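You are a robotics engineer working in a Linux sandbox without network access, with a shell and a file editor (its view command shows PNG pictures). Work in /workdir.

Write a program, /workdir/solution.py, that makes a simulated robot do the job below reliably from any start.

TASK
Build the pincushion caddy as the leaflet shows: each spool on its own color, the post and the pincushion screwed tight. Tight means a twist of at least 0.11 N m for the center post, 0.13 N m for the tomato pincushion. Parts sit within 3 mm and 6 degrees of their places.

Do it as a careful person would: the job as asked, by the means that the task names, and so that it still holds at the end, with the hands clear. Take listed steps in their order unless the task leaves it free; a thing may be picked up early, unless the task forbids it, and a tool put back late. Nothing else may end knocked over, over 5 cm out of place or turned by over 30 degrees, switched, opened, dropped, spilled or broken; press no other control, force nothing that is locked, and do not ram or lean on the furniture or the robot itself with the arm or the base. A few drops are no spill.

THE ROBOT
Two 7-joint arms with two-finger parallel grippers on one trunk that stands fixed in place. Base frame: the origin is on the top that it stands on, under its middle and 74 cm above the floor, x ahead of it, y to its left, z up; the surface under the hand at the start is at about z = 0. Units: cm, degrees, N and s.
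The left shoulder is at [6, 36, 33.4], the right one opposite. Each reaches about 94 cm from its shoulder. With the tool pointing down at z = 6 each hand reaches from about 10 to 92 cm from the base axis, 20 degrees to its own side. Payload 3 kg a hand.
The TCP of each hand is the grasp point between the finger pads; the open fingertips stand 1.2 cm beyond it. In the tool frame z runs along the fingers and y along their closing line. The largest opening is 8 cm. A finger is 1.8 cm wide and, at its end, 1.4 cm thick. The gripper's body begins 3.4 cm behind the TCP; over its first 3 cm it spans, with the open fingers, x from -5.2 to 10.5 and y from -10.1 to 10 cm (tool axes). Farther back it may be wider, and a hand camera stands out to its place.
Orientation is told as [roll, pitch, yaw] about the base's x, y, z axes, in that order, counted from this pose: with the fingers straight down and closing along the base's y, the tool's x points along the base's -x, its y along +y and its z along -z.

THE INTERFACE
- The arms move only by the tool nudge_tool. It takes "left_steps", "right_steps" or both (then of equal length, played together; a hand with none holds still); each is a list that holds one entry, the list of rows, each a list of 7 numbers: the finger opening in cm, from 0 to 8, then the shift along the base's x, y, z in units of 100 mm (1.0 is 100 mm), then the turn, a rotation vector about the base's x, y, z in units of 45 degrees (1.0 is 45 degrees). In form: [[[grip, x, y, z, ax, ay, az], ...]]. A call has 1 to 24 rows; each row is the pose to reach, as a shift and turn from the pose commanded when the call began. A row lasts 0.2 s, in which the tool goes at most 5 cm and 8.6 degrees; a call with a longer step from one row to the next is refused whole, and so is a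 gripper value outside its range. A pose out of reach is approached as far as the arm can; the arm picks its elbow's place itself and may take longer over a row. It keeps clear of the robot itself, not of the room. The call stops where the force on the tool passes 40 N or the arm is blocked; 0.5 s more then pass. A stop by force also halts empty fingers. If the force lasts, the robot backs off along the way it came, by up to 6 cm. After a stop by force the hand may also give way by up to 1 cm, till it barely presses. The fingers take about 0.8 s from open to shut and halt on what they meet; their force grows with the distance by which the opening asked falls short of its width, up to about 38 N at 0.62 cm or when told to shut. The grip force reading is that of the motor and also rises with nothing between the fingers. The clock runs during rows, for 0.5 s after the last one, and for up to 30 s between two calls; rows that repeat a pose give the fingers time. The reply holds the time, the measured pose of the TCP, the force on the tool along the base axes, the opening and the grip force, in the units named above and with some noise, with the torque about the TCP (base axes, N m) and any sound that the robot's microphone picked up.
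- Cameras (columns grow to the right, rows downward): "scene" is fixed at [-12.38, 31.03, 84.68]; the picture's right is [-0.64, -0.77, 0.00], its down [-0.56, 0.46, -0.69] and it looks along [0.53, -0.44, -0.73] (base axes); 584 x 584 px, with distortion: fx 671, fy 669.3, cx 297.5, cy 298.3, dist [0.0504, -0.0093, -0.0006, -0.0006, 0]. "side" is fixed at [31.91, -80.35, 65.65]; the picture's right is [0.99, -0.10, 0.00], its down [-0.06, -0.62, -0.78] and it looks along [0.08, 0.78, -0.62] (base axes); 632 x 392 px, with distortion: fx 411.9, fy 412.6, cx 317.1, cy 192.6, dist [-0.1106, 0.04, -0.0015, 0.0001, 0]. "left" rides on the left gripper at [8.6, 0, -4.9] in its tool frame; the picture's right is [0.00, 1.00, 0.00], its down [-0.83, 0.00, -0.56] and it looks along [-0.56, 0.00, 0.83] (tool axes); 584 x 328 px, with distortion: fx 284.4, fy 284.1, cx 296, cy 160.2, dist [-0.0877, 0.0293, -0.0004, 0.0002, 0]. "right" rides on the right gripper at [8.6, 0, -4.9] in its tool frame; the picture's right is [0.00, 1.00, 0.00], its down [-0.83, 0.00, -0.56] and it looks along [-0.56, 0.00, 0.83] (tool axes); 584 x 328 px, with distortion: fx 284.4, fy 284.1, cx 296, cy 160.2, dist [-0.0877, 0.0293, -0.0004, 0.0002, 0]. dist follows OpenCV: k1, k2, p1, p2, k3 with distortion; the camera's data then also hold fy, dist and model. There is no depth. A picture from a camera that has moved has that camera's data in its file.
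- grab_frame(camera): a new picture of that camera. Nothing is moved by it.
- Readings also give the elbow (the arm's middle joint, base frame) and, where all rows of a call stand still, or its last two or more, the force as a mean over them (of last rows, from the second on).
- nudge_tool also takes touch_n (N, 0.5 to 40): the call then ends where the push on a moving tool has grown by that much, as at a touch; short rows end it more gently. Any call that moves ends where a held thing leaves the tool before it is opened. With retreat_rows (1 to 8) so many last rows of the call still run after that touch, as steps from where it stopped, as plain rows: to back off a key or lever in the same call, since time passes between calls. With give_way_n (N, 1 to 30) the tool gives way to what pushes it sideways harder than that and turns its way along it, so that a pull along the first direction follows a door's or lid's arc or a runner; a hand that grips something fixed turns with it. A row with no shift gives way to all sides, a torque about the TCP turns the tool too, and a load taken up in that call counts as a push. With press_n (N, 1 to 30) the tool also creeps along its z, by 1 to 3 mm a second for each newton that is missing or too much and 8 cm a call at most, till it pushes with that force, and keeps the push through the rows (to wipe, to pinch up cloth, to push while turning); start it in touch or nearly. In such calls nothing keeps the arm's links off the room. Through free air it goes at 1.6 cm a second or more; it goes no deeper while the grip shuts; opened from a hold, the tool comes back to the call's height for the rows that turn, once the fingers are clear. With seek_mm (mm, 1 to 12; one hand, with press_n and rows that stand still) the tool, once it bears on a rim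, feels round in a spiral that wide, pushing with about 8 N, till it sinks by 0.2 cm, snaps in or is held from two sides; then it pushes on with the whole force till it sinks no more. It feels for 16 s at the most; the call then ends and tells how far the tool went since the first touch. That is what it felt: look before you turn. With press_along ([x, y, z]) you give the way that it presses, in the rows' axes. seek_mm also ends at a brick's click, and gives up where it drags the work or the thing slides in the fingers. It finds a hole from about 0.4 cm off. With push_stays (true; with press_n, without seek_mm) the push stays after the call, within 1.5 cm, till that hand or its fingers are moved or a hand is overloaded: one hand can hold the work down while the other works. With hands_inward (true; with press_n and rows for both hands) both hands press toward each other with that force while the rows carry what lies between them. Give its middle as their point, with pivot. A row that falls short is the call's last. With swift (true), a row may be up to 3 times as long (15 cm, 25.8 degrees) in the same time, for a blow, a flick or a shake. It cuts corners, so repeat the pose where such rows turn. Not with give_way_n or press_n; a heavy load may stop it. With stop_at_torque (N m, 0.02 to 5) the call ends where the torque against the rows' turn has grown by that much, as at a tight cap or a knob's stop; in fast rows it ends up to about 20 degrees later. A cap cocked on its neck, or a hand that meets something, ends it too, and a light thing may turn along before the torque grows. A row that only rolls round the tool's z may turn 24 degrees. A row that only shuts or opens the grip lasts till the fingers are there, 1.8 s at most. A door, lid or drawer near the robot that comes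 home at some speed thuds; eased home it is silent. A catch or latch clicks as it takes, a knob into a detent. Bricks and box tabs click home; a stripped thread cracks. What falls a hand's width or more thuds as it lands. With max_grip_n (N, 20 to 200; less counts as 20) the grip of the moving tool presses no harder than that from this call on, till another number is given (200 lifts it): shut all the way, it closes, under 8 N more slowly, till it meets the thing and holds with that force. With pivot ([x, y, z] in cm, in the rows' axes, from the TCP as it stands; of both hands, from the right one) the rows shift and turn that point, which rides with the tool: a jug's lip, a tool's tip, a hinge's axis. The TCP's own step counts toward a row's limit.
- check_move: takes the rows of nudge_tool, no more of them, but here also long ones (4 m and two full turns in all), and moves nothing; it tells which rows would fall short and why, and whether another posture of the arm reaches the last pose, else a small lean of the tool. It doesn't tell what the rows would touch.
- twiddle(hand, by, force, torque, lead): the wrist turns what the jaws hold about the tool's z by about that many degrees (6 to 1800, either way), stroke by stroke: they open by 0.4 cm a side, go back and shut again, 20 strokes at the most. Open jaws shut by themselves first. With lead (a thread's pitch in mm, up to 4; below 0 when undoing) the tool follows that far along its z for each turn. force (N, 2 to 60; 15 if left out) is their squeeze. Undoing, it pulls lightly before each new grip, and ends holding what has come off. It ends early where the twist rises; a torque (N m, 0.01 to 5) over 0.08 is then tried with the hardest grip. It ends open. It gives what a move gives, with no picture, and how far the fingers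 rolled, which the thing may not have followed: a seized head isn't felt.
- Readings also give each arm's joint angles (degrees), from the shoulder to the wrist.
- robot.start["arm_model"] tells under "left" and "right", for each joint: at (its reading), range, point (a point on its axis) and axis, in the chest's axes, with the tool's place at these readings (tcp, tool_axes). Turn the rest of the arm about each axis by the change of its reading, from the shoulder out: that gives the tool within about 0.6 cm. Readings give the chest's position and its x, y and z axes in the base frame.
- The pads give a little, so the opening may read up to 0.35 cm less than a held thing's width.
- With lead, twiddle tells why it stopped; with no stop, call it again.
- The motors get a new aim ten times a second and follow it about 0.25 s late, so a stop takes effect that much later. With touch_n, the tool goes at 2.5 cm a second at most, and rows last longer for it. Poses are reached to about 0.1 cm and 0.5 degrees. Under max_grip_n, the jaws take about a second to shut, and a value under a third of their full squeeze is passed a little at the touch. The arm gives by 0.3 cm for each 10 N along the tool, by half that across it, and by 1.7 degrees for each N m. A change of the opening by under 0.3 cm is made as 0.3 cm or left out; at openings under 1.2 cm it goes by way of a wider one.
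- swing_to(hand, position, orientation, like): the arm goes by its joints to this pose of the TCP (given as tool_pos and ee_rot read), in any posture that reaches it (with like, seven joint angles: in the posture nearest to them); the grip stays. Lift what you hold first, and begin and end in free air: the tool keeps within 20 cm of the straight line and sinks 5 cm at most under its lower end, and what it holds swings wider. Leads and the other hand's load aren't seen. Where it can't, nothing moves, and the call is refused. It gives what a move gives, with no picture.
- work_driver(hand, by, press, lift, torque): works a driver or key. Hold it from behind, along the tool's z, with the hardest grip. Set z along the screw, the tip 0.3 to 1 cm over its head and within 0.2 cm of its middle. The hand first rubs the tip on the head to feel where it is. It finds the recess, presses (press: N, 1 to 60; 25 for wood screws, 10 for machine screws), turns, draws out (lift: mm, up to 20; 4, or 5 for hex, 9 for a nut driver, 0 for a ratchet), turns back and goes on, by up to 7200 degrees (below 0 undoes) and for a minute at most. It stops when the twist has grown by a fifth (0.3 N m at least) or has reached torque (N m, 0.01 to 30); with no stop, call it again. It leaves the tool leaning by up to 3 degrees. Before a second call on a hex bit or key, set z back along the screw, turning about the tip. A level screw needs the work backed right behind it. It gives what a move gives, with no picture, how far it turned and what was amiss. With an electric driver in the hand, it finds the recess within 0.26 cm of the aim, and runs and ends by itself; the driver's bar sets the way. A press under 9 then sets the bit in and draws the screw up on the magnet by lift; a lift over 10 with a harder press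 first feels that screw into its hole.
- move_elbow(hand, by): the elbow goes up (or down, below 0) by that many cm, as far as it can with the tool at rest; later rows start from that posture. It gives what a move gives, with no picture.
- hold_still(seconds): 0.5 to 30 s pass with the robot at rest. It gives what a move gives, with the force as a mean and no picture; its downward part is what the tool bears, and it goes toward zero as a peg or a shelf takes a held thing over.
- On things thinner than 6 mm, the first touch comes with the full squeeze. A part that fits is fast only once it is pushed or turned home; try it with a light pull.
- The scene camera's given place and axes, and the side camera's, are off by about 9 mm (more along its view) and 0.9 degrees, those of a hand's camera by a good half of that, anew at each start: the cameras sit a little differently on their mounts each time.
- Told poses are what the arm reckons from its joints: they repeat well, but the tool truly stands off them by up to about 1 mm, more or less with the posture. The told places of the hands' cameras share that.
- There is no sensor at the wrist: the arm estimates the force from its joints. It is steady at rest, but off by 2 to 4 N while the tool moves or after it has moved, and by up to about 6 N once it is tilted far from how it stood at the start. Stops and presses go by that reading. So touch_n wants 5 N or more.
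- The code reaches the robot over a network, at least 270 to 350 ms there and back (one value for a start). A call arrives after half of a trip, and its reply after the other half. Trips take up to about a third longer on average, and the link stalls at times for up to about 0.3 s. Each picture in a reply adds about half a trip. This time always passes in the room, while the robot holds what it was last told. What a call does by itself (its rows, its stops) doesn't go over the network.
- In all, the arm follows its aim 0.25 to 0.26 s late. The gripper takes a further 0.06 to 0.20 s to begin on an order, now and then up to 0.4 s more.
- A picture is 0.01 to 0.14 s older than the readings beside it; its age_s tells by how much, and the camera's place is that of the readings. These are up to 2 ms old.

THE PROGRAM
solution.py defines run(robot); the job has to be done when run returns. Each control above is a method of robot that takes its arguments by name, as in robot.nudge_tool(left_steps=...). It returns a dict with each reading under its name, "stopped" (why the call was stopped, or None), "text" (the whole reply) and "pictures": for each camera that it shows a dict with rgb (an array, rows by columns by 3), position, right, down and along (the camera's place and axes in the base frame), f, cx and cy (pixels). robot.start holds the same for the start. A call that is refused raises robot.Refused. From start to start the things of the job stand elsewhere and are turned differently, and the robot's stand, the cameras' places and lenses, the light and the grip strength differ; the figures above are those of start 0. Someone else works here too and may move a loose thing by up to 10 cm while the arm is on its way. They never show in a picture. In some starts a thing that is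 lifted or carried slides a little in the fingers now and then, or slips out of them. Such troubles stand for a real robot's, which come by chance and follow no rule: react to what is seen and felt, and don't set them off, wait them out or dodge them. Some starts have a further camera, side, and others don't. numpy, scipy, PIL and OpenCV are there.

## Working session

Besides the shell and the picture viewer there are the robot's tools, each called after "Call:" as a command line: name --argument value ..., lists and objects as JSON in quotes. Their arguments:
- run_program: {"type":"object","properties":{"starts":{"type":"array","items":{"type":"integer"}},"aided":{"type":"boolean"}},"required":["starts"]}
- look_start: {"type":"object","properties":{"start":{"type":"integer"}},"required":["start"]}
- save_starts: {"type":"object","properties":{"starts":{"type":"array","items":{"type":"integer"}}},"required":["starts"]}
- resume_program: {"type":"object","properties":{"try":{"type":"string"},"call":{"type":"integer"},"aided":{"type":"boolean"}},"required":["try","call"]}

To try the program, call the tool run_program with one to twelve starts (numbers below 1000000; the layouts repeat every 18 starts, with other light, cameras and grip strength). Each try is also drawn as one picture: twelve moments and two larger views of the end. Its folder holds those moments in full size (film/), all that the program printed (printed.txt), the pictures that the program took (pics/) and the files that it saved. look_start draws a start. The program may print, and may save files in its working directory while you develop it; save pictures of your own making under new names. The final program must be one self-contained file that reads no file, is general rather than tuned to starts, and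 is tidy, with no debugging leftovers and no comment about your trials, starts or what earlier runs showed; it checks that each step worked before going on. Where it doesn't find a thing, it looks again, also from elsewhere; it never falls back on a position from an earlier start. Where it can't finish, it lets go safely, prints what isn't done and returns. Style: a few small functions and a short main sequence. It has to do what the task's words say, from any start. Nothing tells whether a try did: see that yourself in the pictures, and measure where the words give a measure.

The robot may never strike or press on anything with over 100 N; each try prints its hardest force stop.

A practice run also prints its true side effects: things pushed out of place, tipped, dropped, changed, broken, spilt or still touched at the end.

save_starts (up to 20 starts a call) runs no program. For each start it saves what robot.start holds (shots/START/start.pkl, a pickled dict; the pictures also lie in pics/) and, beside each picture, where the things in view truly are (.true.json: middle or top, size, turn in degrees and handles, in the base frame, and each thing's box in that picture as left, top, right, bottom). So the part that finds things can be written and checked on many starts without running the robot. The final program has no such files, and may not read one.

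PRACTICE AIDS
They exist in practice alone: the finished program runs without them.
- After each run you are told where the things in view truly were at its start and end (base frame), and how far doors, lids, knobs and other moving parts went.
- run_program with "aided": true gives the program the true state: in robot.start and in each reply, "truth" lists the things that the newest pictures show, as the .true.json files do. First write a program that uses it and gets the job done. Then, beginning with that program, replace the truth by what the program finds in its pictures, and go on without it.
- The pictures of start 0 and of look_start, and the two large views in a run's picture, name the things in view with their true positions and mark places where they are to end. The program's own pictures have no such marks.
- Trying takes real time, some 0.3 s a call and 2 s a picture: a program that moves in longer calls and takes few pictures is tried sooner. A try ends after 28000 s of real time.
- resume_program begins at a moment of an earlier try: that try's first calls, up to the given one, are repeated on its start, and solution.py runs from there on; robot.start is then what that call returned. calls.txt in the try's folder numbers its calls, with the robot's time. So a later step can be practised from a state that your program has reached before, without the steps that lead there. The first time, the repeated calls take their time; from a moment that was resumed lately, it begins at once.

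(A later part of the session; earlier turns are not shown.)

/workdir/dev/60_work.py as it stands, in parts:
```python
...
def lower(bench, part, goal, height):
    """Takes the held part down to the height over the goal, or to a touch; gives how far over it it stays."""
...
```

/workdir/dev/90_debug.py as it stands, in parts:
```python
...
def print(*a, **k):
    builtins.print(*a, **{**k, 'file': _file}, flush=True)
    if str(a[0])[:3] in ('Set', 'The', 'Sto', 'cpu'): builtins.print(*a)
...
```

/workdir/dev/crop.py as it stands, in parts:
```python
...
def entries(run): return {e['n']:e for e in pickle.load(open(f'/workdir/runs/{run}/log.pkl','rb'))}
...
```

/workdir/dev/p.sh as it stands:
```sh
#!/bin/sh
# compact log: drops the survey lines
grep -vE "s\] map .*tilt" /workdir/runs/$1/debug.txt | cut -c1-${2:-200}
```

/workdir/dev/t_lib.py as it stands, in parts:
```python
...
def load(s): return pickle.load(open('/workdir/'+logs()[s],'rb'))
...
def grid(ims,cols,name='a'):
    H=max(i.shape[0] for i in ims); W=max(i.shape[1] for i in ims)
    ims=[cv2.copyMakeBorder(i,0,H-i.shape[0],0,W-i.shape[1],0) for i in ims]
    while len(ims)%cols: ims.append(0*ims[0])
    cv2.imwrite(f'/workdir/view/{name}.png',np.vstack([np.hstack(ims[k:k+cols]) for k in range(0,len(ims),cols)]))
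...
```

```bash
cd /workdir; sh dev/p.sh 026_start46 190 | head -75; cat dev/crop.py
```

```text
left mount [ 0.29 -0.04  0.06] fit 0.99 base [32.04 -3.92  1.7 ] leaflet [58.16 -7.68 13.3 ] 5
right mount [0.14 0.57 0.29] fit 0.98 base [32.01 -4.    1.7 ] leaflet [58.26 -7.53 13.3 ] 5
carry pincushion set_down left grip 1 cost 2.5 to [51.16 21.29  2.1 ] tilt 0.0
  [16 224s] find pincus [ 20.9  -12.32   2.38] tilt 42.7 0.80/0.74 0.81/0.65 err [-0.09 -0.1  -0.01]/43 moved [-0.12 -0.02  0.01]
  [17 231s] find pincus [ 20.89 -12.33   2.42] tilt 43.2 0.66/0.82 0.67/0.85 err [-0.06 -0.09 -0.04]/43 moved [ 0.03  0.   -0.04]
     width 5.26 17.6
  [18 242s] held pincus [20.61 -9.17 15.68] tilt 43.9 0.64/0.91 0.60/0.95 err [-0.13 -0.01 -0.03]/43 moved [-0.09 -0.01  0.02]
  [19 249s] held pincus [51.11 21.17 15.76] tilt 0.3 0.62/0.94 0.63/0.93 err [ 0.03 -0.12  0.03]/0 moved [-0.02 -0.    0.01]
     lower to -0.15: left 0.19 dF [ 0.   1.1 -0.4] stopped in row 10 (left hand): the force
  [20 270s] find pincus [51.2  21.37  2.1 ] tilt 0.0 0.87/0.61 0.87/0.68 err [ 0.06 -0.04 -0.03]/0 moved [0.1  0.04 0.  ]
  [21 287s] find center [ 15.11 -24.25   1.09] tilt 90.0 0.86/0.82 err [0.12 0.01 0.  ]/90 moved [ 0.05  0.   -0.  ]
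carry center post set_down left grip 5 cost 7.6 to [33.1   9.39  2.09] tilt 90.0
  [22 302s] find center [ 15.1  -24.26   1.09] tilt 90.0 0.91/0.86 err [-0.09  0.05 -0.04]/90 moved [ 0.   -0.01  0.  ]
  [23 310s] find center [ 15.06 -24.23   1.09] tilt 90.0 0.64/0.87 0.55/0.86 err [-0.05  0.07 -0.02]/90 moved [0.04 0.02 0.02]
     width 2.1 17.0
  [24 320s] held center [ 20.1  -23.94  15.4 ] tilt 93.4 0.69/0.97 0.65/0.91 err [-0.08  0.07 -0.05]/90 moved [ 0.03 -0.    0.11]
Setback: the left arm was stopped: stopped (left hand): the held thing left the tool; the commanded pose is now the measured one.
     base [32.   -3.9   1.73] yaw 0.2 fit 0.98
Setback: there is no way to take hold of the center post.
carry center post set_down right grip 9 cost 9.3 to [31.11 11.4   2.09] tilt 90.0
  [41 437s] find center [45.94 -9.81  1.18] tilt 90.0 0.45/0.79 0.50/0.86 err [ 0.07 -0.03 -0.06]/90 moved [-0.07 -0.15 -0.04]
  [42 445s] find center [45.89 -9.76  1.15] tilt 90.0 0.47/0.84 0.46/0.82 err [ 0.13  0.01 -0.02]/90 moved [0.05 0.04 0.04]
     go left 1.48 at [46.51 -9.85  3.47] F [-1.5 -1.3  2.5] q [ 20.  27.  10. 132.  12.  32.  36.] stopped in row 2 (right hand): the force on the tool changed by as muc
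Setback: the hand can't get to the center post.
     base [32.   -4.01  1.73] yaw -0.1 fit 0.97
  [43 468s] map pincus NONE 0.00/0.00 0.26/-0.99  
carry center post set_down left grip 9 cost 7.8 to [41.1   9.34  2.08] tilt 90.0
  [51 516s] find center [46.01 -9.73  1.17] tilt 90.0 0.58/0.83 0.59/0.83 err [ 0.02  0.07 -0.07]/90 moved [0.06 0.17 0.11]
  [52 523s] find center [45.94 -9.71  1.17] tilt 90.0 0.49/0.84 0.50/0.80 err [ 0.1   0.07 -0.05]/90 moved [0.07 0.   0.02]
     width 6.35 17.4
  [53 534s] held center [ 48.38 -10.52  14.79] tilt 89.7 0.69/0.84 0.74/0.86 err [-0.08  0.1   0.1 ]/90 moved [-0.17 -0.    0.21]
  [54 538s] held center [41.16  9.19 14.87] tilt 89.3 0.67/0.80 0.71/0.80 err [-0.04  0.05  0.03]/90 moved [ 0.01  0.   -0.01]
     lower to -0.15: left 0.13 dF [-1.4  2.1  3.5] 
  [55 557s] find center [41.15  9.33  2.09] tilt 90.0 0.69/0.82 0.68/0.88 err [0.   0.05 0.02]/90 moved [-0.03 -0.01 -0.03]
carry center post set_down left grip 1 cost 5.5 to [37.1   9.37  4.2 ] tilt 0.0
  [57 584s] find center [41.15  9.33  2.09] tilt 90.0 0.59/0.94 0.67/0.91 err [0.03 0.   0.05]/90 moved [-0.01 -0.   -0.01]
  [58 592s] find center [41.13  9.32  2.12] tilt 90.0 0.58/0.80 0.60/0.84 err [ 0.04 -0.    0.01]/90 moved [ 0.01 -0.   -0.04]
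     width 2.08 17.6
  [59 602s] held center [35.07  5.61 15.48] tilt 89.7 0.77/0.96 err [-0.1  -0.03  0.07]/90 moved [-0.08 -0.    0.05]
  [60 610s] held center [36.99  9.31 15.27] tilt 0.7 0.73/0.89 0.74/0.91 err [ 0.02 -0.01  0.03]/0 moved [ 0.01 -0.   -0.  ]
     lower to -0.15: left 0.13 dF [-1.4  0.2  3.6] 
  [61 629s] find center [37.26  9.51  4.2 ] tilt 0.0 0.86/0.80 err [ 0.07 -0.07 -0.07]/0 moved [ 0.08  0.   -0.11]
carry center post set_on left grip 0 cost 1.3 to [32.   -4.01  4.93] tilt 0.0
  [62 637s] find center [37.2   9.41  4.2 ] tilt 0.0 0.84/0.69 0.82/0.72 err [ 0.   -0.01  0.  ]/0 moved [-0.09  0.07  0.  ]
  [63 643s] find center [37.17  9.42  4.21] tilt 0.0 0.86/0.86 err [-0.02 -0.03 -0.01]/0 moved [-0.02 -0.02 -0.01]
     width 2.11 17.2
Setback: the center post slipped out.
     base [32.03 -3.91  1.73] yaw 0.2 fit 0.98
carry center post set_on left grip 0 cost 0.9 to [32.03 -3.91  4.93] tilt 0.0
  [71 696s] find center [37.21  9.05  4.2 ] tilt 0.0 0.81/0.65 0.82/0.70 err [0.04 0.03 0.  ]/0 moved [0.   0.01 0.05]
  [72 703s] find center [37.23  9.04  4.22] tilt 0.0 0.79/0.79 0.80/0.79 err [ 0.03  0.04 -0.02]/0 moved [-0.01  0.01 -0.02]
     width 2.1 16.7
  [73 713s] held center [37.31  8.93 14.63] tilt 0.9 0.85/0.84 err [0.02 0.02 0.07]/0 moved [-0.12 -0.    0.03]
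  [74 720s] held center [32.12 -3.93 14.7 ] tilt 0.4 0.78/0.87 err [-0.02  0.07  0.  ]/0 moved [ 0.02  0.   -0.02]
  [75 726s] held center [32.07 -3.86  6.61] tilt 0.7 0.80/0.85 err [-0.07  0.04  0.09]/0 moved [-0.02  0.    0.02]
     lower to 0.35: left 0.15 dF [ 1.4  0.  -0.2] stopped in row 13 (left hand): the force
  [76 740s] find center [32.03 -3.91  5.36] tilt 0.0 0.91/0.55 0.88/0.45 err [-0.03  0.09  0.04]/0 moved [ 0.04 -0.01  0.02]
  [77 747s] find center [32.02 -3.93  5.35] tilt 0.0 0.95/0.66 err [-0.02  0.07  0.05]/0 moved [ 0.02 -0.02  0.01]
  [78 753s] find center [32.04 -3.91  5.4 ] tilt 0.0 0.91/0.83 err [-0.05  0.09  0.  ]/0 moved [-0.03  0.02 -0.05]
90:0.01 90:0.03 90:0.09 7:-0.03 90:-0.04 90:-0.02 90:-0.04 90:0.01 90:-0.03 90:-0.03 90:-0.01 90:-0.02 90:-0.03 90:-0.01 90:-0.04 90:-0.01 90:0.12 7:0.15 9:0.25   [79 932s] find center [32.0
The center post is tight at 0.20 N m.
carry purple spool set_on right grip 0 cost 1.3 to [34.84 -1.06  3.81] tilt 0.0
  [80 950s] find purple [30.56 23.23  3.15] tilt 0.0 0.80/0.71 0.80/0.68 err [-0.04 -0.02  0.05]/0 moved [0.07 0.02 0.15]
  [81 958s] find purple [30.58 23.23  3.15] tilt 0.0 0.84/0.78 err [-0.02 -0.02  0.05]/0 moved [ 0.02 -0.   -0.  ]
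     width 2.9 18.2
  [82 968s] held purple [30.48 23.25 14.57] tilt 1.3 0.76/0.60 0.72/0.62 err [-0.03 -0.04  0.03]/0 moved [ 0.04 -0.   -0.01]
  [83 975s] held purple [34.82 -1.05 14.53] tilt 1.0 0.74/0.86 0.72/0.81 err [-0.06  0.01  0.07]/0 moved [-0. -0.  0.]
  [84 980s] held purple [34.81 -1.12 10.14] tilt 0.1 0.72/0.73 0.73/0.77 err [ 0.01 -0.02  0.06]/1 moved [ 0. -0. -0.]
     lower to 4.55: left -0.01 dF [-0.4  1.2 -1.1] 
     lower to -0.15: left 0.17 dF [0.6 0.3 6.1] 
  [85 1002s] find purple [34.83 -1.12  3.84] tilt 0.0 0.74/0.77 0.76/0.61 err [-0.   -0.04 -0.04]/0 moved [-0.02 -0.02 -0.02]
  [86 1015s] find yellow [16.63 24.22  1.5 ] tilt 90.0 0.58/0.76 0.57/0.81 err [ 0.07  0.02 -0.1 ]/90 moved [ 0.11 -0.1   0.04]
carry yellow spool set_down right grip 1 cost 3.6 to [37.1   9.37  3.15] tilt 0.0
  [87 1025s] find yellow [16.58 24.25  1.5 ] tilt 90.0 0.68/0.80 0.72/0.86 err [ 0.08 -0.05 -0.06]/90 moved [0.03 0.03 0.03]
  [88 1033s] find yellow [16.58 24.26  1.5 ] tilt 90.0 0.72/0.94 0.72/0.86 err [ 0.09 -0.05 -0.05]/90 moved [0.01 0.01 0.01]
# crops round the fitted parts: python3 dev/crop.py run scale n n n ...
import sys,pickle
sys.path.insert(0,'/workdir/dev')
from t_lib import *
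def entries(run): return {e['n']:e for e in pickle.load(open(f'/workdir/runs/{run}/log.pkl','rb'))}
PARTS={p.name:p for p in caddy_parts()}
def view_of(e):
    v=View(e['pic'],e['tool'],e['mount'],e['opening']); v.judge(e['white']); return v
def crop(v,shape,T,centre,size=330,marks=True,label=''):
    c=v.project(np.array([centre],float))[0]; d=norm(v.camera[:3,3]-centre); r=norm(shape.skin[:,:3],axis=1).max()*1.5/d*284; sc=size/2/r
    M=np.array([[sc,0,size/2-sc*c[0]],[0,sc,size/2-sc*c[1]]]); im=v.rgb[:,:,::-1].copy(); 
    im=np.uint8(255*(im/255)**0.8)
    im=cv2.warpAffine(im,M,(size,size),flags=cv2.INTER_CUBIC)
    if marks:
        pts,px,n,w=v.edges(shape,T,2)
        for a,b,ww in zip(v.project(apply(T,pts)),px,w):
            cv2.circle(im,tuple(np.round((M@[*a,1])*16).astype(int).tolist()),14,(0,255,0) if norm(a-b)<0.8 and ww>0.2 else (0,0,255),-1,cv2.LINE_AA,4)
    cv2.putText(im,label,(2,12),0,0.45,(0,255,255)); return im
if __name__=='__main__':
    E=entries(sys.argv[1]); ims=[]
    for n in map(int,sys.argv[2:]):
        e=E[n]; v=view_of(e); c=e['truth']['centre'] if e['truth'] else e['T'][:3,3]
        ims+= [crop(v,PARTS[e['part']].shape,e['T'],np.array(c),marks=m,label=str(n)) for m in (0,1)]
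    grid(ims,4)
```

```bash
cd /workdir; export OMP_NUM_THREADS=1; python3 - <<'E'
import sys; sys.path.insert(0,'dev')
from crop import *
E=entries('026_start46')
ims=[]
for n in (41,42):
    e=E[n]; print(e['tool'].round(2), e['T'].round(2), e['truth'], e['opening'])
    ims.append(e['pic']['rgb'][:,:,::-1].copy())
grid(ims,2)
E
```

```text
[[ -0.93   0.26  -0.27  48.78]
 [  0.25   0.97   0.07 -10.59]
 [  0.28  -0.    -0.96  16.03]
 [  0.     0.     0.     1.  ]] [[-0.25  0.93 -0.28 45.94]
 [ 0.07 -0.27 -0.96 -9.81]
 [-0.96 -0.26 -0.    1.18]
 [ 0.    0.    0.    1.  ]] {'name': 'center post', 'centre': [46.0, -9.8, 1.1], 'size': [2.2, 2.2, 6.4], 'yaw': 165.0, 'tilt': 90, 'foot_top_z': [-0.3, 2.6]} 8.0
[[-0.93  0.28 -0.26 47.12]
 [ 0.27  0.96  0.07 -9.97]
 [ 0.27 -0.   -0.96  5.37]
 [ 0.    0.    0.    1.  ]] [[-0.25  0.93 -0.28 45.89]
 [ 0.07 -0.27 -0.96 -9.76]
 [-0.96 -0.26 -0.    1.15]
 [ 0.    0.    0.    1.  ]] {'name': 'center post', 'centre': [46.0, -9.8, 1.1], 'size': [2.2, 2.2, 6.4], 'yaw': 165.0, 'tilt': 90, 'foot_top_z': [-0.3, 2.6]} 8.0
```

View /workdir/view/a.png

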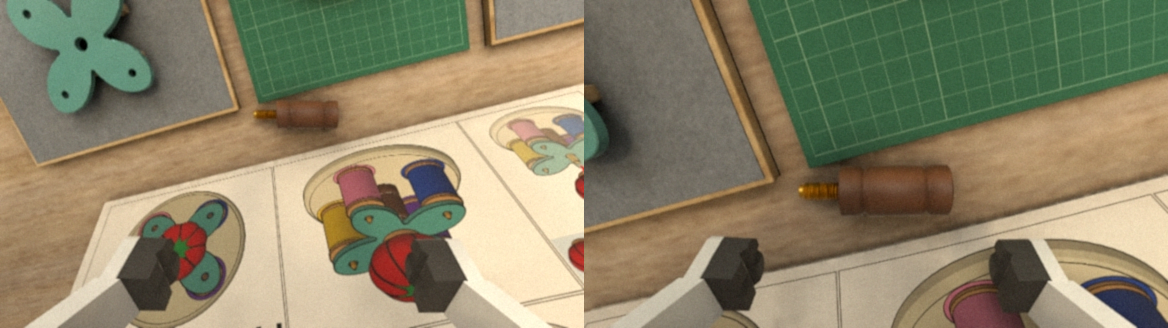

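```bash
cd /workdir; awk '$2>575 && $2<600' runs/026_start47/calls.txt | tr '\n' ';'; echo; tail -22 runs/026_start51/calls.txt | tr '\n' ';'; cp solution.py /tmp/sol_026.py
cat > solution.py <<'E'
import numpy as np
def run(robot):
    side=min(('left','right'),key=lambda s:robot.start[s+'_tool_pos'][2])
    print(side,robot.start[side+'_tool_pos'],robot.start[side+'_gripper_width'])
    w=robot.start[side+'_gripper_width']
    def n(g,a,rows=2):
        r=robot.nudge_tool(**{side+'_steps':[[[g,0,0,0,0,0,a*(k+1)/rows/45] for k in range(rows)]]},max_grip_n=200); return r
    def series(step,count):
        n(0,0); r=n(0,0); t0=r[side+'_ft_torque'][2]; out=[]
        for k in range(count):
            r=n(0,step); out.append(round(r[side+'_ft_torque'][2]-t0,2))
            if 'sound' in r['text'].lower() or 'crack' in r['text'].lower(): print(r['text'][-200:])
        r=n(w,0); print('step',step,out,'open',round(r[side+'_ft_torque'][2]-t0,2))
        n(w,-step*count,int(abs(step*count)/7)+1)
    series(2,14)
    series(-2,24)
    series(-4,16)
    series(2,14)
E
```

```text
257 575.2 s nudge_tool;258 576.7 s nudge_tool;259 578.3 s nudge_tool;260 579.9 s nudge_tool;261 581.1 s nudge_tool;262 582.5 s nudge_tool;263 583.5 s nudge_tool;264 585.0 s nudge_tool;265 586.3 s nudge_tool;266 587.9 s nudge_tool;267 589.1 s nudge_tool;268 591.3 s nudge_tool;269 594.7 s nudge_tool;270 596.0 s hold_still;271 596.3 s grab_frame;272 599.4 s nudge_tool;
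642 1378.0 s nudge_tool;643 1382.0 s nudge_tool;644 1383.4 s nudge_tool;645 1385.2 s nudge_tool;646 1387.3 s nudge_tool;647 1389.1 s nudge_tool;648 1390.5 s nudge_tool;649 1391.5 s nudge_tool;650 1393.5 s nudge_tool;651 1394.7 s nudge_tool;652 1396.1 s nudge_tool;653 1397.1 s nudge_tool;654 1399.0 s nudge_tool;655 1400.2 s nudge_tool;656 1401.6 s nudge_tool;657 1402.6 s nudge_tool;658 1404.8 s nudge_tool;659 1408.2 s nudge_tool;660 1409.5 s hold_still;661 1409.8 s grab_frame;662 1414.6 s swing_to;663 1417.3 s swing_to;
```

Call:
resume_program --try "026_start47" --call 267

```text
start 47: the program ran to its end; ended at 697 s after 84 calls; force stops 0; side effects: none; picture: runs/027_start47/film.png
truly, at the start (base frame, cm): silk spool middle [33.5, 29.3, 3.2], turned -155.0 degrees; silk spool middle [18.7, 33.8, 1.4], turned -10.0 degrees; silk spool middle [32.6, 19.3, 3.2], turned 52.0 degrees; silk spool middle [25.1, 28.0, 3.2], turned 165.0 degrees; petal plate middle [27.0, -18.0, 2.5], turned -90.0 degrees; center post middle [38.4, -24.4, 1.1], turned 89.0 degrees; tomato pincushion middle [12.0, -18.1, 3.1], turned -131.0 degrees; caddy leaflet middle [49.6, 3.9, 13.3], turned -88.0 degrees; caddy parts board middle [22.0, -18.5, 1.1], turned -90.0 degrees; caddy base middle [22.0, 1.0, 3.8], turned -90.0 degrees; caddy cutting mat middle [22.0, 1.0, 0.2], turned -90.0 degrees; caddy spool board middle [22.0, 20.5, 0.5], turned -90.0 degrees
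truly, at the end (base frame, cm): silk spool middle [33.5, 29.3, 3.2], turned -155.0 degrees; silk spool middle [18.7, 33.8, 1.4], turned -10.0 degrees; silk spool middle [23.9, 24.2, 3.2], turned 60.0 degrees; silk spool middle [25.1, 28.0, 3.2], turned 165.0 degrees; petal plate middle [27.0, -18.0, 2.5], turned -90.0 degrees; center post middle [22.0, 1.0, 4.9], turned -109.0 degrees; tomato pincushion middle [12.0, -18.1, 3.1], turned -131.0 degrees; caddy base middle [22.0, 1.0, 3.8], turned -91.0 degrees; caddy cutting mat middle [22.0, 1.0, 0.2], turned -90.0 degrees; caddy parts board middle [22.0, -18.5, 1.1], turned -90.0 degrees; caddy spool board middle [22.0, 20.5, 0.5], turned -90.0 degrees; caddy leaflet middle [49.6, 3.9, 13.3], turned -88.0 degrees
right [21.97, 1.0, 6.33] 3.16
step 2 [-0.12, -0.19, -0.08, -0.21, -0.1, -0.2, -0.15, -0.07, -0.07, -0.17, -0.18, -0.14, -0.12, -0.12] open -0.1
step -2 [-0.03, -0.07, -0.06, -0.08, -0.04, 0.0, -0.02, -0.11, 0.06, -0.01, -0.07, -0.08, 0.01, 0.01, 0.04, 0.08, -0.02, 0.01, 0.12, 0.02, 0.03, 0.09, 0.0, 0.09] open -0.07
step -4 [0.01, 0.12, 0.17, 0.13, 0.08, -0.06, -0.08, -0.04, 0.11, 0.23, 0.26, 0.13, 0.07, 0.02, -0.18, -0.08] open -0.2
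step 2 [-0.07, -0.17, -0.09, -0.1, -0.2, -0.06, -0.1, -0.1, -0.04, -0.14, -0.02, 0.02, 0.06, 0.02] open 0.02
```

Call:
resume_program --try "026_start51" --call 657

```text
start 51: the program ran to its end; ended at 1510 s after 84 calls; force stops 0; side effects: none; picture: runs/028_start51/film.png
truly, at the start (base frame, cm): silk spool middle [40.8, 12.7, 3.2], turned 159.0 degrees; silk spool middle [20.8, 4.7, 1.7], turned 154.0 degrees; silk spool middle [21.6, 20.3, 3.2], turned 154.0 degrees; silk spool middle [29.0, 9.4, 3.2], turned 20.0 degrees; petal plate middle [37.0, -23.0, 2.5], turned -90.0 degrees; center post middle [14.0, -19.8, 1.1], turned -94.0 degrees; tomato pincushion middle [34.8, -32.7, 3.1], turned -169.0 degrees; caddy leaflet middle [59.5, -6.4, 13.3], turned -91.0 degrees; caddy parts board middle [32.0, -23.5, 1.1], turned -90.0 degrees; caddy base middle [32.0, -4.0, 3.8], turned -90.0 degrees; caddy cutting mat middle [32.0, -4.0, 0.2], turned -90.0 degrees
truly, at the end (base frame, cm): silk spool middle [28.0, -3.3, 3.8], turned 171.0 degrees; silk spool middle [35.9, -4.6, 3.8], turned -62.0 degrees; silk spool middle [31.3, -7.9, 3.8], turned 52.0 degrees; silk spool middle [32.6, 0.0, 3.8], turned -158.0 degrees; petal plate middle [31.9, -3.9, 6.6], turned -143.0 degrees; center post middle [32.0, -3.9, 4.9], turned 168.0 degrees; tomato pincushion middle [32.0, -3.9, 8.9], turned 135.0 degrees; caddy base middle [31.9, -3.9, 3.8], turned -145.0 degrees; caddy cutting mat middle [32.0, -4.0, 0.2], turned -91.0 degrees; caddy parts board middle [32.0, -23.5, 1.1], turned -90.0 degrees; caddy spool board middle [32.4, 16.1, 0.5], turned -95.0 degrees; caddy leaflet middle [59.5, -6.4, 13.3], turned -91.0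 degrees
left [32.02, -3.99, 9.32] 6.36
step 2 [-0.21, -0.47, -0.47, -0.37, -0.45, -0.36, -0.33, -0.31, -0.29, -0.25, -0.3, -0.27, -0.26, -0.14] open -0.06
step -2 [0.12, 0.12, 0.12, 0.2, 0.2, 0.16, 0.22, 0.24, 0.35, 0.33, 0.37, 0.41, 0.41, 0.56, 0.47, 0.46, 0.46, 0.4, 0.41, 0.4, 0.41, 0.36, 0.29, 0.44] open -0.09
step -4 [0.46, 0.38, 0.48, 0.41, 0.42, 0.34, 0.43, 0.24, 0.33, 0.44, 0.48, 0.41, 0.36, 0.51, 0.52, 0.46] open -0.05
step 2 [-0.19, -0.48, -0.47, -0.5, -0.46, -0.49, -0.52, -0.45, -0.28, -0.49, -0.51, -0.54, -0.51, -0.49] open -0.01
```

```bash
cd /workdir; python3 - <<'E'
import pickle,numpy as np
for r,end in (('026_start46',161),('026_start47',-136),('026_start50',124),('026_start51',-141)):
    L=pickle.load(open(f'runs/{r}/log.pkl','rb'))
    es=[e for e in L if e['part']=='center post' and e['truth']]
    yaw=lambda T: round(np.degrees(np.arctan2(T[1,0],T[0,0])),1)
    print(r,[(e['n'],e['truth']['yaw'],e['truth']['centre'][2],yaw(e['base'])) for e in es[-3:]],'end',end,'base end',yaw(L[-1]['base']), [ (e['truth']['yaw'],e['truth']['centre'][2],yaw(e['base'])) for e in L[-3:]])
E
cat dev/exp7.py | head -50; cat dev/exp_common.py | head -40
```

```text
026_start46 [(77, 162.0, 5.4, np.float64(0.3)), (78, 162.0, 5.4, np.float64(0.3)), (79, 161.0, 4.9, np.float64(-0.1))] end 161 base end -0.3 [(-40.0, 9.7, np.float64(0.1)), (-40.0, 9.7, np.float64(0.0)), (-63.0, 8.9, np.float64(-0.3))]
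026_start47 [(33, -135.0, 5.4, np.float64(0.1)), (34, -135.0, 5.4, np.float64(0.0)), (35, -136.0, 4.9, np.float64(-0.5))] end -136 base end -0.9 [(-146.0, 9.7, np.float64(-0.4)), (-146.0, 9.7, np.float64(-0.5)), (-178.0, 8.9, np.float64(-0.9))]
026_start50 [(33, 127.0, 5.4, np.float64(0.2)), (34, 127.0, 5.4, np.float64(0.2)), (35, 125.0, 4.9, np.float64(-0.2))] end 124 base end -1.4 [(-115.0, 9.7, np.float64(-0.1)), (-115.0, 9.7, np.float64(-0.1)), (-150.0, 8.9, np.float64(-1.4))]
026_start51 [(43, -138.0, 5.4, np.float64(-0.0)), (44, -138.0, 5.4, np.float64(-0.0)), (45, -140.0, 4.9, np.float64(-0.4))] end -141 base end -1.1 [(-135.0, 9.7, np.float64(-0.6)), (-135.0, 9.7, np.float64(-0.6)), (-169.0, 8.9, np.float64(-1.1))]


def run(robot):
    import re, pickle
    b = Bench(robot); L, R = b.arms
    for each in b.arms:
        each.grip = 5.0
        each.go(raised(each.tool, 42 - each.tool[2, 3]), 3); each.go(frame((42 - each.tool[0, 3], 0, 0)) @ each.tool, 3)
    solids = [(frame((60, 0, 0)), (14, 100, 28))] + OVER_PARTS
    L.swing(PARKED, solids); LOGS = []
    # the right hand, leaning toward its target, comes in level at a low height; only check_move goes low
    for name, target, dirs in (('other', (6, 36), (0, -30, -60, -85)), ('own', (6, -36), (0, 40, 80)), ('mast', (0, 0), (0, -50, 50))):
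        for a in dirs:
            for lean, roll in ((0, 0), (0, 90), (25, 0), (25, 180), (25, 90), (25, 45), (50, 0), (50, 180)):
                if name == 'own' and lean < 25: continue
                out = frame(yaw=a)[:3, 0]
                def pose(r, z): return frame(np.r_[target, z] + r * out, a, lean) @ frame(yaw=roll) @ DOWN
                r0 = {'other': 26, 'own': 28, 'mast': 24}[name]
                q, c = R.postures(np.array([[pose(r0, 15), pose(r0, 3), pose(r0 - 3, 3)]]), [], 5.0, 16) if lean < 50 or roll == 0 or 1 else 0
                if not np.isfinite(c[0]): continue
                try: R.swing(q[0], solids)
                except Setback as e: print(name, a, lean, roll, e); continue
                here = R.tool
                for z in (2.5, 7):
                    ps = [pose(r, z) for r in np.linspace(r0, r0 - 19, 24)]
                    r = robot.check_move(right_steps=[[[5.0, *((p - here)[:3, 3] / 10), 0, 0, 0] for p in ps]])
                    qq = R.joints[None]; Q = []
                    for p in [raised(here, -k) for k in (3, 6, 9)] + ps:
                        qq, ok = R.solve(p[None], qq, 15); Q.append(np.r_[qq[0], ok[0]])
                    LOGS.append((name, a, lean, roll, z, r['text'], np.array(Q[3:]), np.array(ps), L.joints))
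    pickle.dump(LOGS, open('log.pkl', 'wb')); print(len(LOGS))

import pickle
np.set_printoptions(suppress=True, precision=2, linewidth=170)
CAM = frame((8.6, 0, -4.9)); CAM[:3, :3] = np.array([[0, 1, 0], [-0.827, 0, -0.5623], [-0.5623, 0, 0.827]]).T
def view(target, dist, yaw, lean, spin=0):
    cam = frame(target, yaw) @ frame(pitch=-lean) @ along_z(dist) @ frame(yaw=90+spin) @ frame(roll=180)
    return cam @ inv(CAM)
def truth_solids(truth):
    out = []
    for t in truth:
        if 'leaflet' in t['name']:
            out.append((frame(t['centre'], t['yaw'] + 90, 35) @ frame((10, 0, 0)), (10, 21, 16.3)))
            out.append((frame((t['centre'][0] + 22, 0, 50)), (10, 200, 100)))
    return out
def say(a, tag, r=None):
    print(tag, a.read('tool_pos'), a.read('ee_rot'), 'F', a.read('contact_force'), 'T', a.read('ft_torque'), 'w', a.read('gripper_width'), a.read('grip_force'), (r or {}).get('stopped') or '')
def extra(r):
    print('   ', {k: v for k, v in r.items() if not k.startswith(('left_', 'right_', 'chest')) and k not in ('text', 'pictures', 'truth')})
    print('    TEXT', ' / '.join(l for l in r['text'].splitlines() if not l.startswith(('left_', 'right_', 'chest', 'time_s')))[:600])
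class Rig:
    def __init__(s, robot):
        s.robot = robot; s.rd = dict(robot.start); s.L, s.R = [Arm(robot, x, s.rd) for x in ('left', 'right')]
        s.L.other, s.R.other = s.R, s.L; s.truth = {}
        s.note(robot.start.get('truth', []))
    def note(s, truth):
        for t in truth: s.truth[t['name']] = t
        if 'caddy leaflet' in s.truth:
            s.solids = truth_solids([s.truth['caddy leaflet']]); s.high = s.solids + [(frame((28, 0, 3)), (20, 45, 4.5))]
    def tr(s, a, *names):
        r = s.robot.grab_frame(camera=a.side); s.note(r['truth'])
        print('   truth', [(t['centre'], t['yaw'], t['tilt']) for t in r['truth'] if any(n in t['name'] for n in names or ('post', 'base'))]); return r['truth']
    def over(s, a, place, yaws=range(-180, 180, 15), opening=4.5, up=10):
        gs = [frame(place, y) @ DOWN for y in yaws]
        q, c = a.postures(np.array([[frame((0, 0, up)) @ g, g] for g in gs]), s.solids, opening, 8)
        k = c.argmin(); assert np.isfinite(c[k]); print('over', list(yaws)[k], np.degrees(q[k]).round(), c[k].round(2))
        a.swing(q[k], s.high); assert a.go(frame((0, 0, up)) @ gs[k]) < 0.3
        return gs[k]
```

```bash
cd /workdir; cat > solution.py <<'E'
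import numpy as np
def run(robot):
    side='right'; w=3.2
    def n(g,a,rows=2):
        return robot.nudge_tool(**{side+'_steps':[[[g,0,0,0,0,0,a*(k+1)/rows/45] for k in range(rows)]]},max_grip_n=200)
    def yaw():
        tr=robot.grab_frame(camera=side)['truth']
        return [t['yaw'] for t in tr if 'post' in t['name'] or 'base' in t['name']]
    def stroke(a):
        n(0,0); r=n(0,-a,int(abs(a)/6)+1); t=r[side+'_ft_torque'][2]; r=n(w,0); t-=r[side+'_ft_torque'][2]; n(w,a,int(abs(a)/20)+1)
        print(a,round(t,2),yaw(),end=' | ')
    print(yaw())
    for a in [20,20,15]+[6]*9+[10,15,20,30,45]: stroke(a)
    print()
    for a in [-4]*6+[-10]*2: stroke(a)
    print()
    r=robot.twiddle(hand=side,by=-90,force=30,torque=0.15,lead=1.25)
    print([l for l in r['text'].splitlines() if not l.startswith(('left_','right_','chest','time_s'))],yaw())
    r=robot.twiddle(hand=side,by=90,force=30,torque=0.15,lead=1.25)
    print([l for l in r['text'].splitlines() if not l.startswith(('left_','right_','chest','time_s'))],yaw())
    r=robot.twiddle(hand=side,by=90,force=30,torque=0.3,lead=1.25)
    print([l for l in r['text'].splitlines() if not l.startswith(('left_','right_','chest','time_s'))],yaw())
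E
```

```text
(no output)
```

Call:
resume_program --try "026_start47" --call 243 --aided true

```text
start 47: the program ran to its end; ended at 724 s after 132 calls; force stops 0; side effects: none; picture: runs/029_start47/film.png
truly, at the start (base frame, cm): silk spool middle [33.5, 29.3, 3.2], turned -155.0 degrees; silk spool middle [18.7, 33.8, 1.4], turned -10.0 degrees; silk spool middle [32.6, 19.3, 3.2], turned 52.0 degrees; silk spool middle [25.1, 28.0, 3.2], turned 165.0 degrees; petal plate middle [27.0, -18.0, 2.5], turned -90.0 degrees; center post middle [38.4, -24.4, 1.1], turned 89.0 degrees; tomato pincushion middle [12.0, -18.1, 3.1], turned -131.0 degrees; caddy leaflet middle [49.6, 3.9, 13.3], turned -88.0 degrees; caddy parts board middle [22.0, -18.5, 1.1], turned -90.0 degrees; caddy base middle [22.0, 1.0, 3.8], turned -90.0 degrees; caddy cutting mat middle [22.0, 1.0, 0.2], turned -90.0 degrees; caddy spool board middle [22.0, 20.5, 0.5], turned -90.0 degrees
truly, at the end (base frame, cm): silk spool middle [33.5, 29.3, 3.2], turned -155.0 degrees; silk spool middle [18.7, 33.8, 1.4], turned -10.0 degrees; silk spool middle [23.9, 24.2, 3.2], turned 60.0 degrees; silk spool middle [25.1, 28.0, 3.2], turned 165.0 degrees; petal plate middle [27.0, -18.0, 2.5], turned -90.0 degrees; center post middle [22.0, 1.0, 4.9], turned -136.0 degrees; tomato pincushion middle [12.0, -18.1, 3.1], turned -131.0 degrees; caddy base middle [22.0, 1.0, 3.8], turned -91.0 degrees; caddy cutting mat middle [22.0, 1.0, 0.2], turned -90.0 degrees; caddy parts board middle [22.0, -18.5, 1.1], turned -90.0 degrees; caddy spool board middle [22.0, 20.5, 0.5], turned -90.0 degrees; caddy leaflet middle [49.6, 3.9, 13.3], turned -88.0 degrees
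[-41.0, -90.0]
20 0.0 [-61.0, -90.0] | 20 -0.02 [-81.0, -90.0] | 15 0.02 [-95.0, -90.0] | 6 -0.03 [-101.0, -90.0] | 6 0.02 [-107.0, -90.0] | 6 0.07 [-113.0, -90.0] | 6 0.07 [-119.0, -90.0] | 6 0.15 [-125.0, -90.0] | 6 0.14 [-130.0, -90.0] | 6 0.13 [-135.0, -90.0] | 6 0.16 [-135.0, -90.0] | 6 0.18 [-135.0, -90.0] | 10 0.28 [-136.0, -90.0] | 15 0.12 [-136.0, -90.0] | 20 0.02 [-136.0, -91.0] | 30 -0.01 [-136.0, -91.0] | 45 0.2 [-136.0, -91.0] | 
-4 -0.34 [-132.0, -91.0] | -4 -0.01 [-129.0, -91.0] | -4 -0.17 [-126.0, -91.0] | -4 -0.1 [-126.0, -91.0] | -4 -0.04 [-125.0, -91.0] | -4 -0.06 [-125.0, -91.0] | -10 -0.05 [-119.0, -90.0] | -10 0.03 [-109.0, -90.0] | 
['fingers rolled: -90.0', 'strokes: 2'] [-19.0, -90.0]
['fingers rolled: 90.0', 'strokes: 2'] [-109.0, -90.0]
['fingers rolled: 90.0', 'strokes: 2'] [-136.0, -91.0]
```

```bash
cd /workdir; tail -9 runs/026_start46/calls.txt | tr '\n' ';'; python3 - <<'E'
import pickle,numpy as np
for r in ('026_start46','026_start47','026_start50','026_start51'):
    L=pickle.load(open(f'runs/{r}/log.pkl','rb'))
    print(r,[(e['held'],e['truth']['yaw'],e['truth']['centre'][2],e['truth']['tilt']) for e in L[-7:]])
E
cat > solution.py <<'E'
import numpy as np
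def run(robot):
    side='left'; w=6.4
    def n(g,a,rows=2):
        return robot.nudge_tool(**{side+'_steps':[[[g,0,0,0,0,0,a*(k+1)/rows/45] for k in range(rows)]]},max_grip_n=200)
    def yaw():
        tr=robot.grab_frame(camera=side)['truth']
        return [t['yaw'] for t in tr if 'tomato' in t['name'] or 'plate' in t['name']]
    def stroke(a):
        n(0,0); r=n(0,-a,int(abs(a)/6)+1); t=r[side+'_ft_torque'][2]; r=n(w,0); t-=r[side+'_ft_torque'][2]; n(w,a,int(abs(a)/20)+1)
        print(a,round(t,2),yaw(),end=' | ')
    print(yaw(),robot.start[side+'_tool_pos'])
    for a in [7]*5: stroke(a)
    print()
    for a in [-7]*9: stroke(a)
    print()
    for a in [7]*12: stroke(a)
E
```

```text
946 2065.5 s nudge_tool;947 2066.9 s nudge_tool;948 2068.0 s nudge_tool;949 2070.2 s nudge_tool;950 2073.7 s nudge_tool;951 2075.0 s hold_still;952 2075.3 s grab_frame;953 2081.1 s swing_to;954 2083.3 s swing_to;026_start46 [(True, 45.0, 15.7, 0), (True, -40.0, 15.7, 0), (True, -40.0, 10.9, 1), (False, -40.0, 9.7, 0), (False, -40.0, 9.7, 0), (False, -40.0, 9.7, 0), (False, -63.0, 8.9, 0)]
026_start47 [(True, -154.0, 15.8, 0), (True, -145.0, 15.8, 1), (True, -145.0, 11.0, 0), (False, -146.0, 9.7, 0), (False, -146.0, 9.7, 0), (False, -146.0, 9.7, 0), (False, -178.0, 8.9, 0)]
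026_start50 [(True, -106.0, 15.9, 50), (True, -115.0, 15.7, 0), (True, -115.0, 11.0, 0), (False, -115.0, 9.7, 0), (False, -115.0, 9.7, 0), (False, -115.0, 9.7, 0), (False, -150.0, 8.9, 0)]
026_start51 [(True, -169.0, 15.8, 0), (True, -135.0, 15.7, 0), (True, -135.0, 11.0, 0), (False, -135.0, 9.7, 0), (False, -135.0, 9.7, 0), (False, -135.0, 9.7, 0), (False, -169.0, 8.9, 0)]
```

Call:
resume_program --try "026_start46" --call 948 --aided true

```text
start 46: the program ran to its end; ended at 2229 s after 131 calls; force stops 0; side effects: none; picture: runs/030_start46/film.png
truly, at the start (base frame, cm): silk spool middle [43.1, 22.6, 3.2], turned -137.0 degrees; silk spool middle [30.6, 23.2, 3.2], turned -9.0 degrees; silk spool middle [16.6, 24.3, 1.4], turned -89.0 degrees; silk spool middle [15.7, 4.9, 1.4], turned 112.0 degrees; petal plate middle [37.0, -23.0, 2.5], turned -90.0 degrees; center post middle [15.0, -24.3, 1.1], turned -92.0 degrees; tomato pincushion middle [20.8, -12.4, 2.4], turned -113.0 degrees; caddy leaflet middle [58.9, -7.7, 13.3], turned -90.0 degrees; caddy spool board middle [32.1, 15.4, 0.5], turned -90.0 degrees; caddy parts board middle [32.0, -23.5, 1.1], turned -90.0 degrees; caddy base middle [32.0, -4.0, 3.8], turned -90.0 degrees
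truly, at the end (base frame, cm): silk spool middle [28.3, -4.7, 3.8], turned 46.0 degrees; silk spool middle [36.0, -2.8, 3.8], turned -153.0 degrees; silk spool middle [33.1, -7.6, 3.8], turned 124.0 degrees; silk spool middle [31.2, 0.2, 3.8], turned -14.0 degrees; petal plate middle [32.1, -3.7, 6.6], turned -123.0 degrees; center post middle [32.1, -3.7, 4.9], turned 129.0 degrees; tomato pincushion middle [32.1, -3.7, 8.9], turned -110.0 degrees; caddy base middle [32.1, -3.7, 3.8], turned -122.0 degrees; caddy cutting mat middle [32.0, -4.0, 0.2], turned -90.0 degrees; caddy spool board middle [32.1, 15.4, 0.5], turned -90.0 degrees; caddy parts board middle [32.0, -23.5, 1.1], turned -90.0 degrees; caddy leaflet middle [59.3, -7.7, 13.3], turned -90.0 degrees
[-91.0, -63.0] [32.09, -3.92, 9.34]
7 0.46 [-91.0, -70.0] | 7 0.39 [-93.0, -76.0] | 7 0.37 [-97.0, -82.0] | 7 0.48 [-102.0, -88.0] | 7 0.56 [-107.0, -94.0] | 
-7 -0.46 [-106.0, -88.0] | -7 -0.31 [-106.0, -82.0] | -7 -0.22 [-106.0, -75.0] | -7 -0.14 [-106.0, -68.0] | -7 -0.09 [-106.0, -61.0] | -7 -0.01 [-106.0, -54.0] | -7 0.01 [-106.0, -47.0] | -7 0.01 [-106.0, -40.0] | -7 0.02 [-106.0, -32.0] | 
7 -0.02 [-106.0, -39.0] | 7 0.01 [-106.0, -46.0] | 7 0.03 [-106.0, -53.0] | 7 0.05 [-106.0, -60.0] | 7 0.16 [-106.0, -66.0] | 7 0.21 [-107.0, -73.0] | 7 0.32 [-107.0, -79.0] | 7 0.45 [-107.0, -85.0] | 7 0.45 [-108.0, -91.0] | 7 0.47 [-113.0, -98.0] | 7 0.31 [-118.0, -104.0] | 7 0.43 [-123.0, -110.0] |
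```

```bash
cd /workdir; awk '$2>430 && $2<458' runs/026_start46/calls.txt | tr '\n' ';'; cat > solution.py <<'E'
import numpy as np, cv2
def run(robot):
    print({k:v for k,v in robot.start.items() if k.startswith('right_')})
    for c in ('scene','side','right','left'):
        try:
            r=robot.grab_frame(camera=c); cv2.imwrite(f'my_{c}.png',r['pictures'][c]['rgb'][:,:,::-1]); print([(t['name'],t['centre'],t['yaw']) for t in r['truth'] if 'leaf' in t['name'] or 'post' in t['name']])
        except Exception as e: print(c,e)
E
```

```text
177 430.9 s swing_to;178 433.7 s swing_to;179 435.7 s swing_to;180 437.0 s hold_still;181 437.4 s grab_frame;182 443.9 s nudge_tool;183 445.3 s hold_still;184 445.6 s grab_frame;185 448.5 s nudge_tool;186 450.7 s nudge_tool;187 455.2 s nudge_tool;188 457.1 s nudge_tool;
```

Call:
resume_program --try "026_start46" --call 185 --aided true

```text
start 46: the program ran to its end; ended at 451 s after 4 calls; force stops 0; side effects: caddy leaflet is still touched; picture: runs/031_start46/film.png
truly, at the start (base frame, cm): silk spool middle [43.1, 22.6, 3.2], turned -137.0 degrees; silk spool middle [30.6, 23.2, 3.2], turned -9.0 degrees; silk spool middle [16.6, 24.3, 1.4], turned -89.0 degrees; silk spool middle [15.7, 4.9, 1.4], turned 112.0 degrees; petal plate middle [37.0, -23.0, 2.5], turned -90.0 degrees; center post middle [15.0, -24.3, 1.1], turned -92.0 degrees; tomato pincushion middle [20.8, -12.4, 2.4], turned -113.0 degrees; caddy leaflet middle [58.9, -7.7, 13.3], turned -90.0 degrees; caddy spool board middle [32.1, 15.4, 0.5], turned -90.0 degrees; caddy parts board middle [32.0, -23.5, 1.1], turned -90.0 degrees; caddy base middle [32.0, -4.0, 3.8], turned -90.0 degrees
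truly, at the end (base frame, cm): silk spool middle [43.1, 22.6, 3.2], turned -137.0 degrees; silk spool middle [30.6, 23.2, 3.2], turned -9.0 degrees; silk spool middle [16.6, 24.3, 1.4], turned -89.0 degrees; silk spool middle [15.7, 4.9, 1.4], turned 112.0 degrees; petal plate middle [37.0, -23.0, 2.5], turned -90.0 degrees; center post middle [46.0, -9.8, 1.1], turned 165.0 degrees; tomato pincushion middle [51.2, 21.3, 2.1], turned 45.0 degrees; caddy leaflet middle [59.0, -7.7, 13.3], turned -90.0 degrees; caddy base middle [32.0, -4.0, 3.8], turned -90.0 degrees; caddy cutting mat middle [32.0, -4.0, 0.2], turned -90.0 degrees; caddy parts board middle [32.0, -23.5, 1.1], turned -90.0 degrees; caddy spool board middle [32.1, 15.4, 0.5], turned -90.0 degrees
{'right_tool_pos': [46.5, -9.85, 3.49], 'right_ee_rot': [0.4, 14.6, -16.3], 'right_contact_force': [-1.5, -1.3, 2.5], 'right_ft_torque': [0.22, -0.02, 0.0], 'right_gripper_width': 8.0, 'right_grip_force': 0.1, 'right_joint angles': [20.0, 26.8, 10.2, 132.1, 11.6, 31.9, 35.5], 'right_elbow': [25.7, -27.31, 57.91]}
[('center post', [46.0, -9.8, 1.1], 165.0), ('caddy leaflet', [59.0, -7.7, 13.3], -90.0)]
[('center post', [46.0, -9.8, 1.1], 165.0), ('caddy leaflet', [59.0, -7.7, 13.3], -90.0)]
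[('center post', [46.0, -9.8, 1.1], 165.0), ('caddy leaflet', [59.0, -7.7, 13.3], -90.0)]
[('center post', [46.0, -9.8, 1.1], 165.0), ('caddy leaflet', [59.0, -7.7, 13.3], -90.0)]
```

```bash
cd /workdir/runs/031_start46; ls . pics; python3 -c "
import cv2,numpy as np
a=[cv2.imread(f'my_{c}.png') for c in ('scene','side')]
a=[cv2.resize(x,None,fx=700/x.shape[0],fy=700/x.shape[0],interpolation=cv2.INTER_CUBIC) for x in a]
cv2.imwrite('/workdir/view/a.png',np.hstack(a))"
```

```text
.:
calls.txt
film
film.png
my_left.png
my_right.png
my_scene.png
my_side.png
pics
printed.txt
solution.py

pics:
222_scene.json
222_scene.png
223_side.json
223_side.png
224_right.json
224_right.png
225_left.json
225_left.png
```

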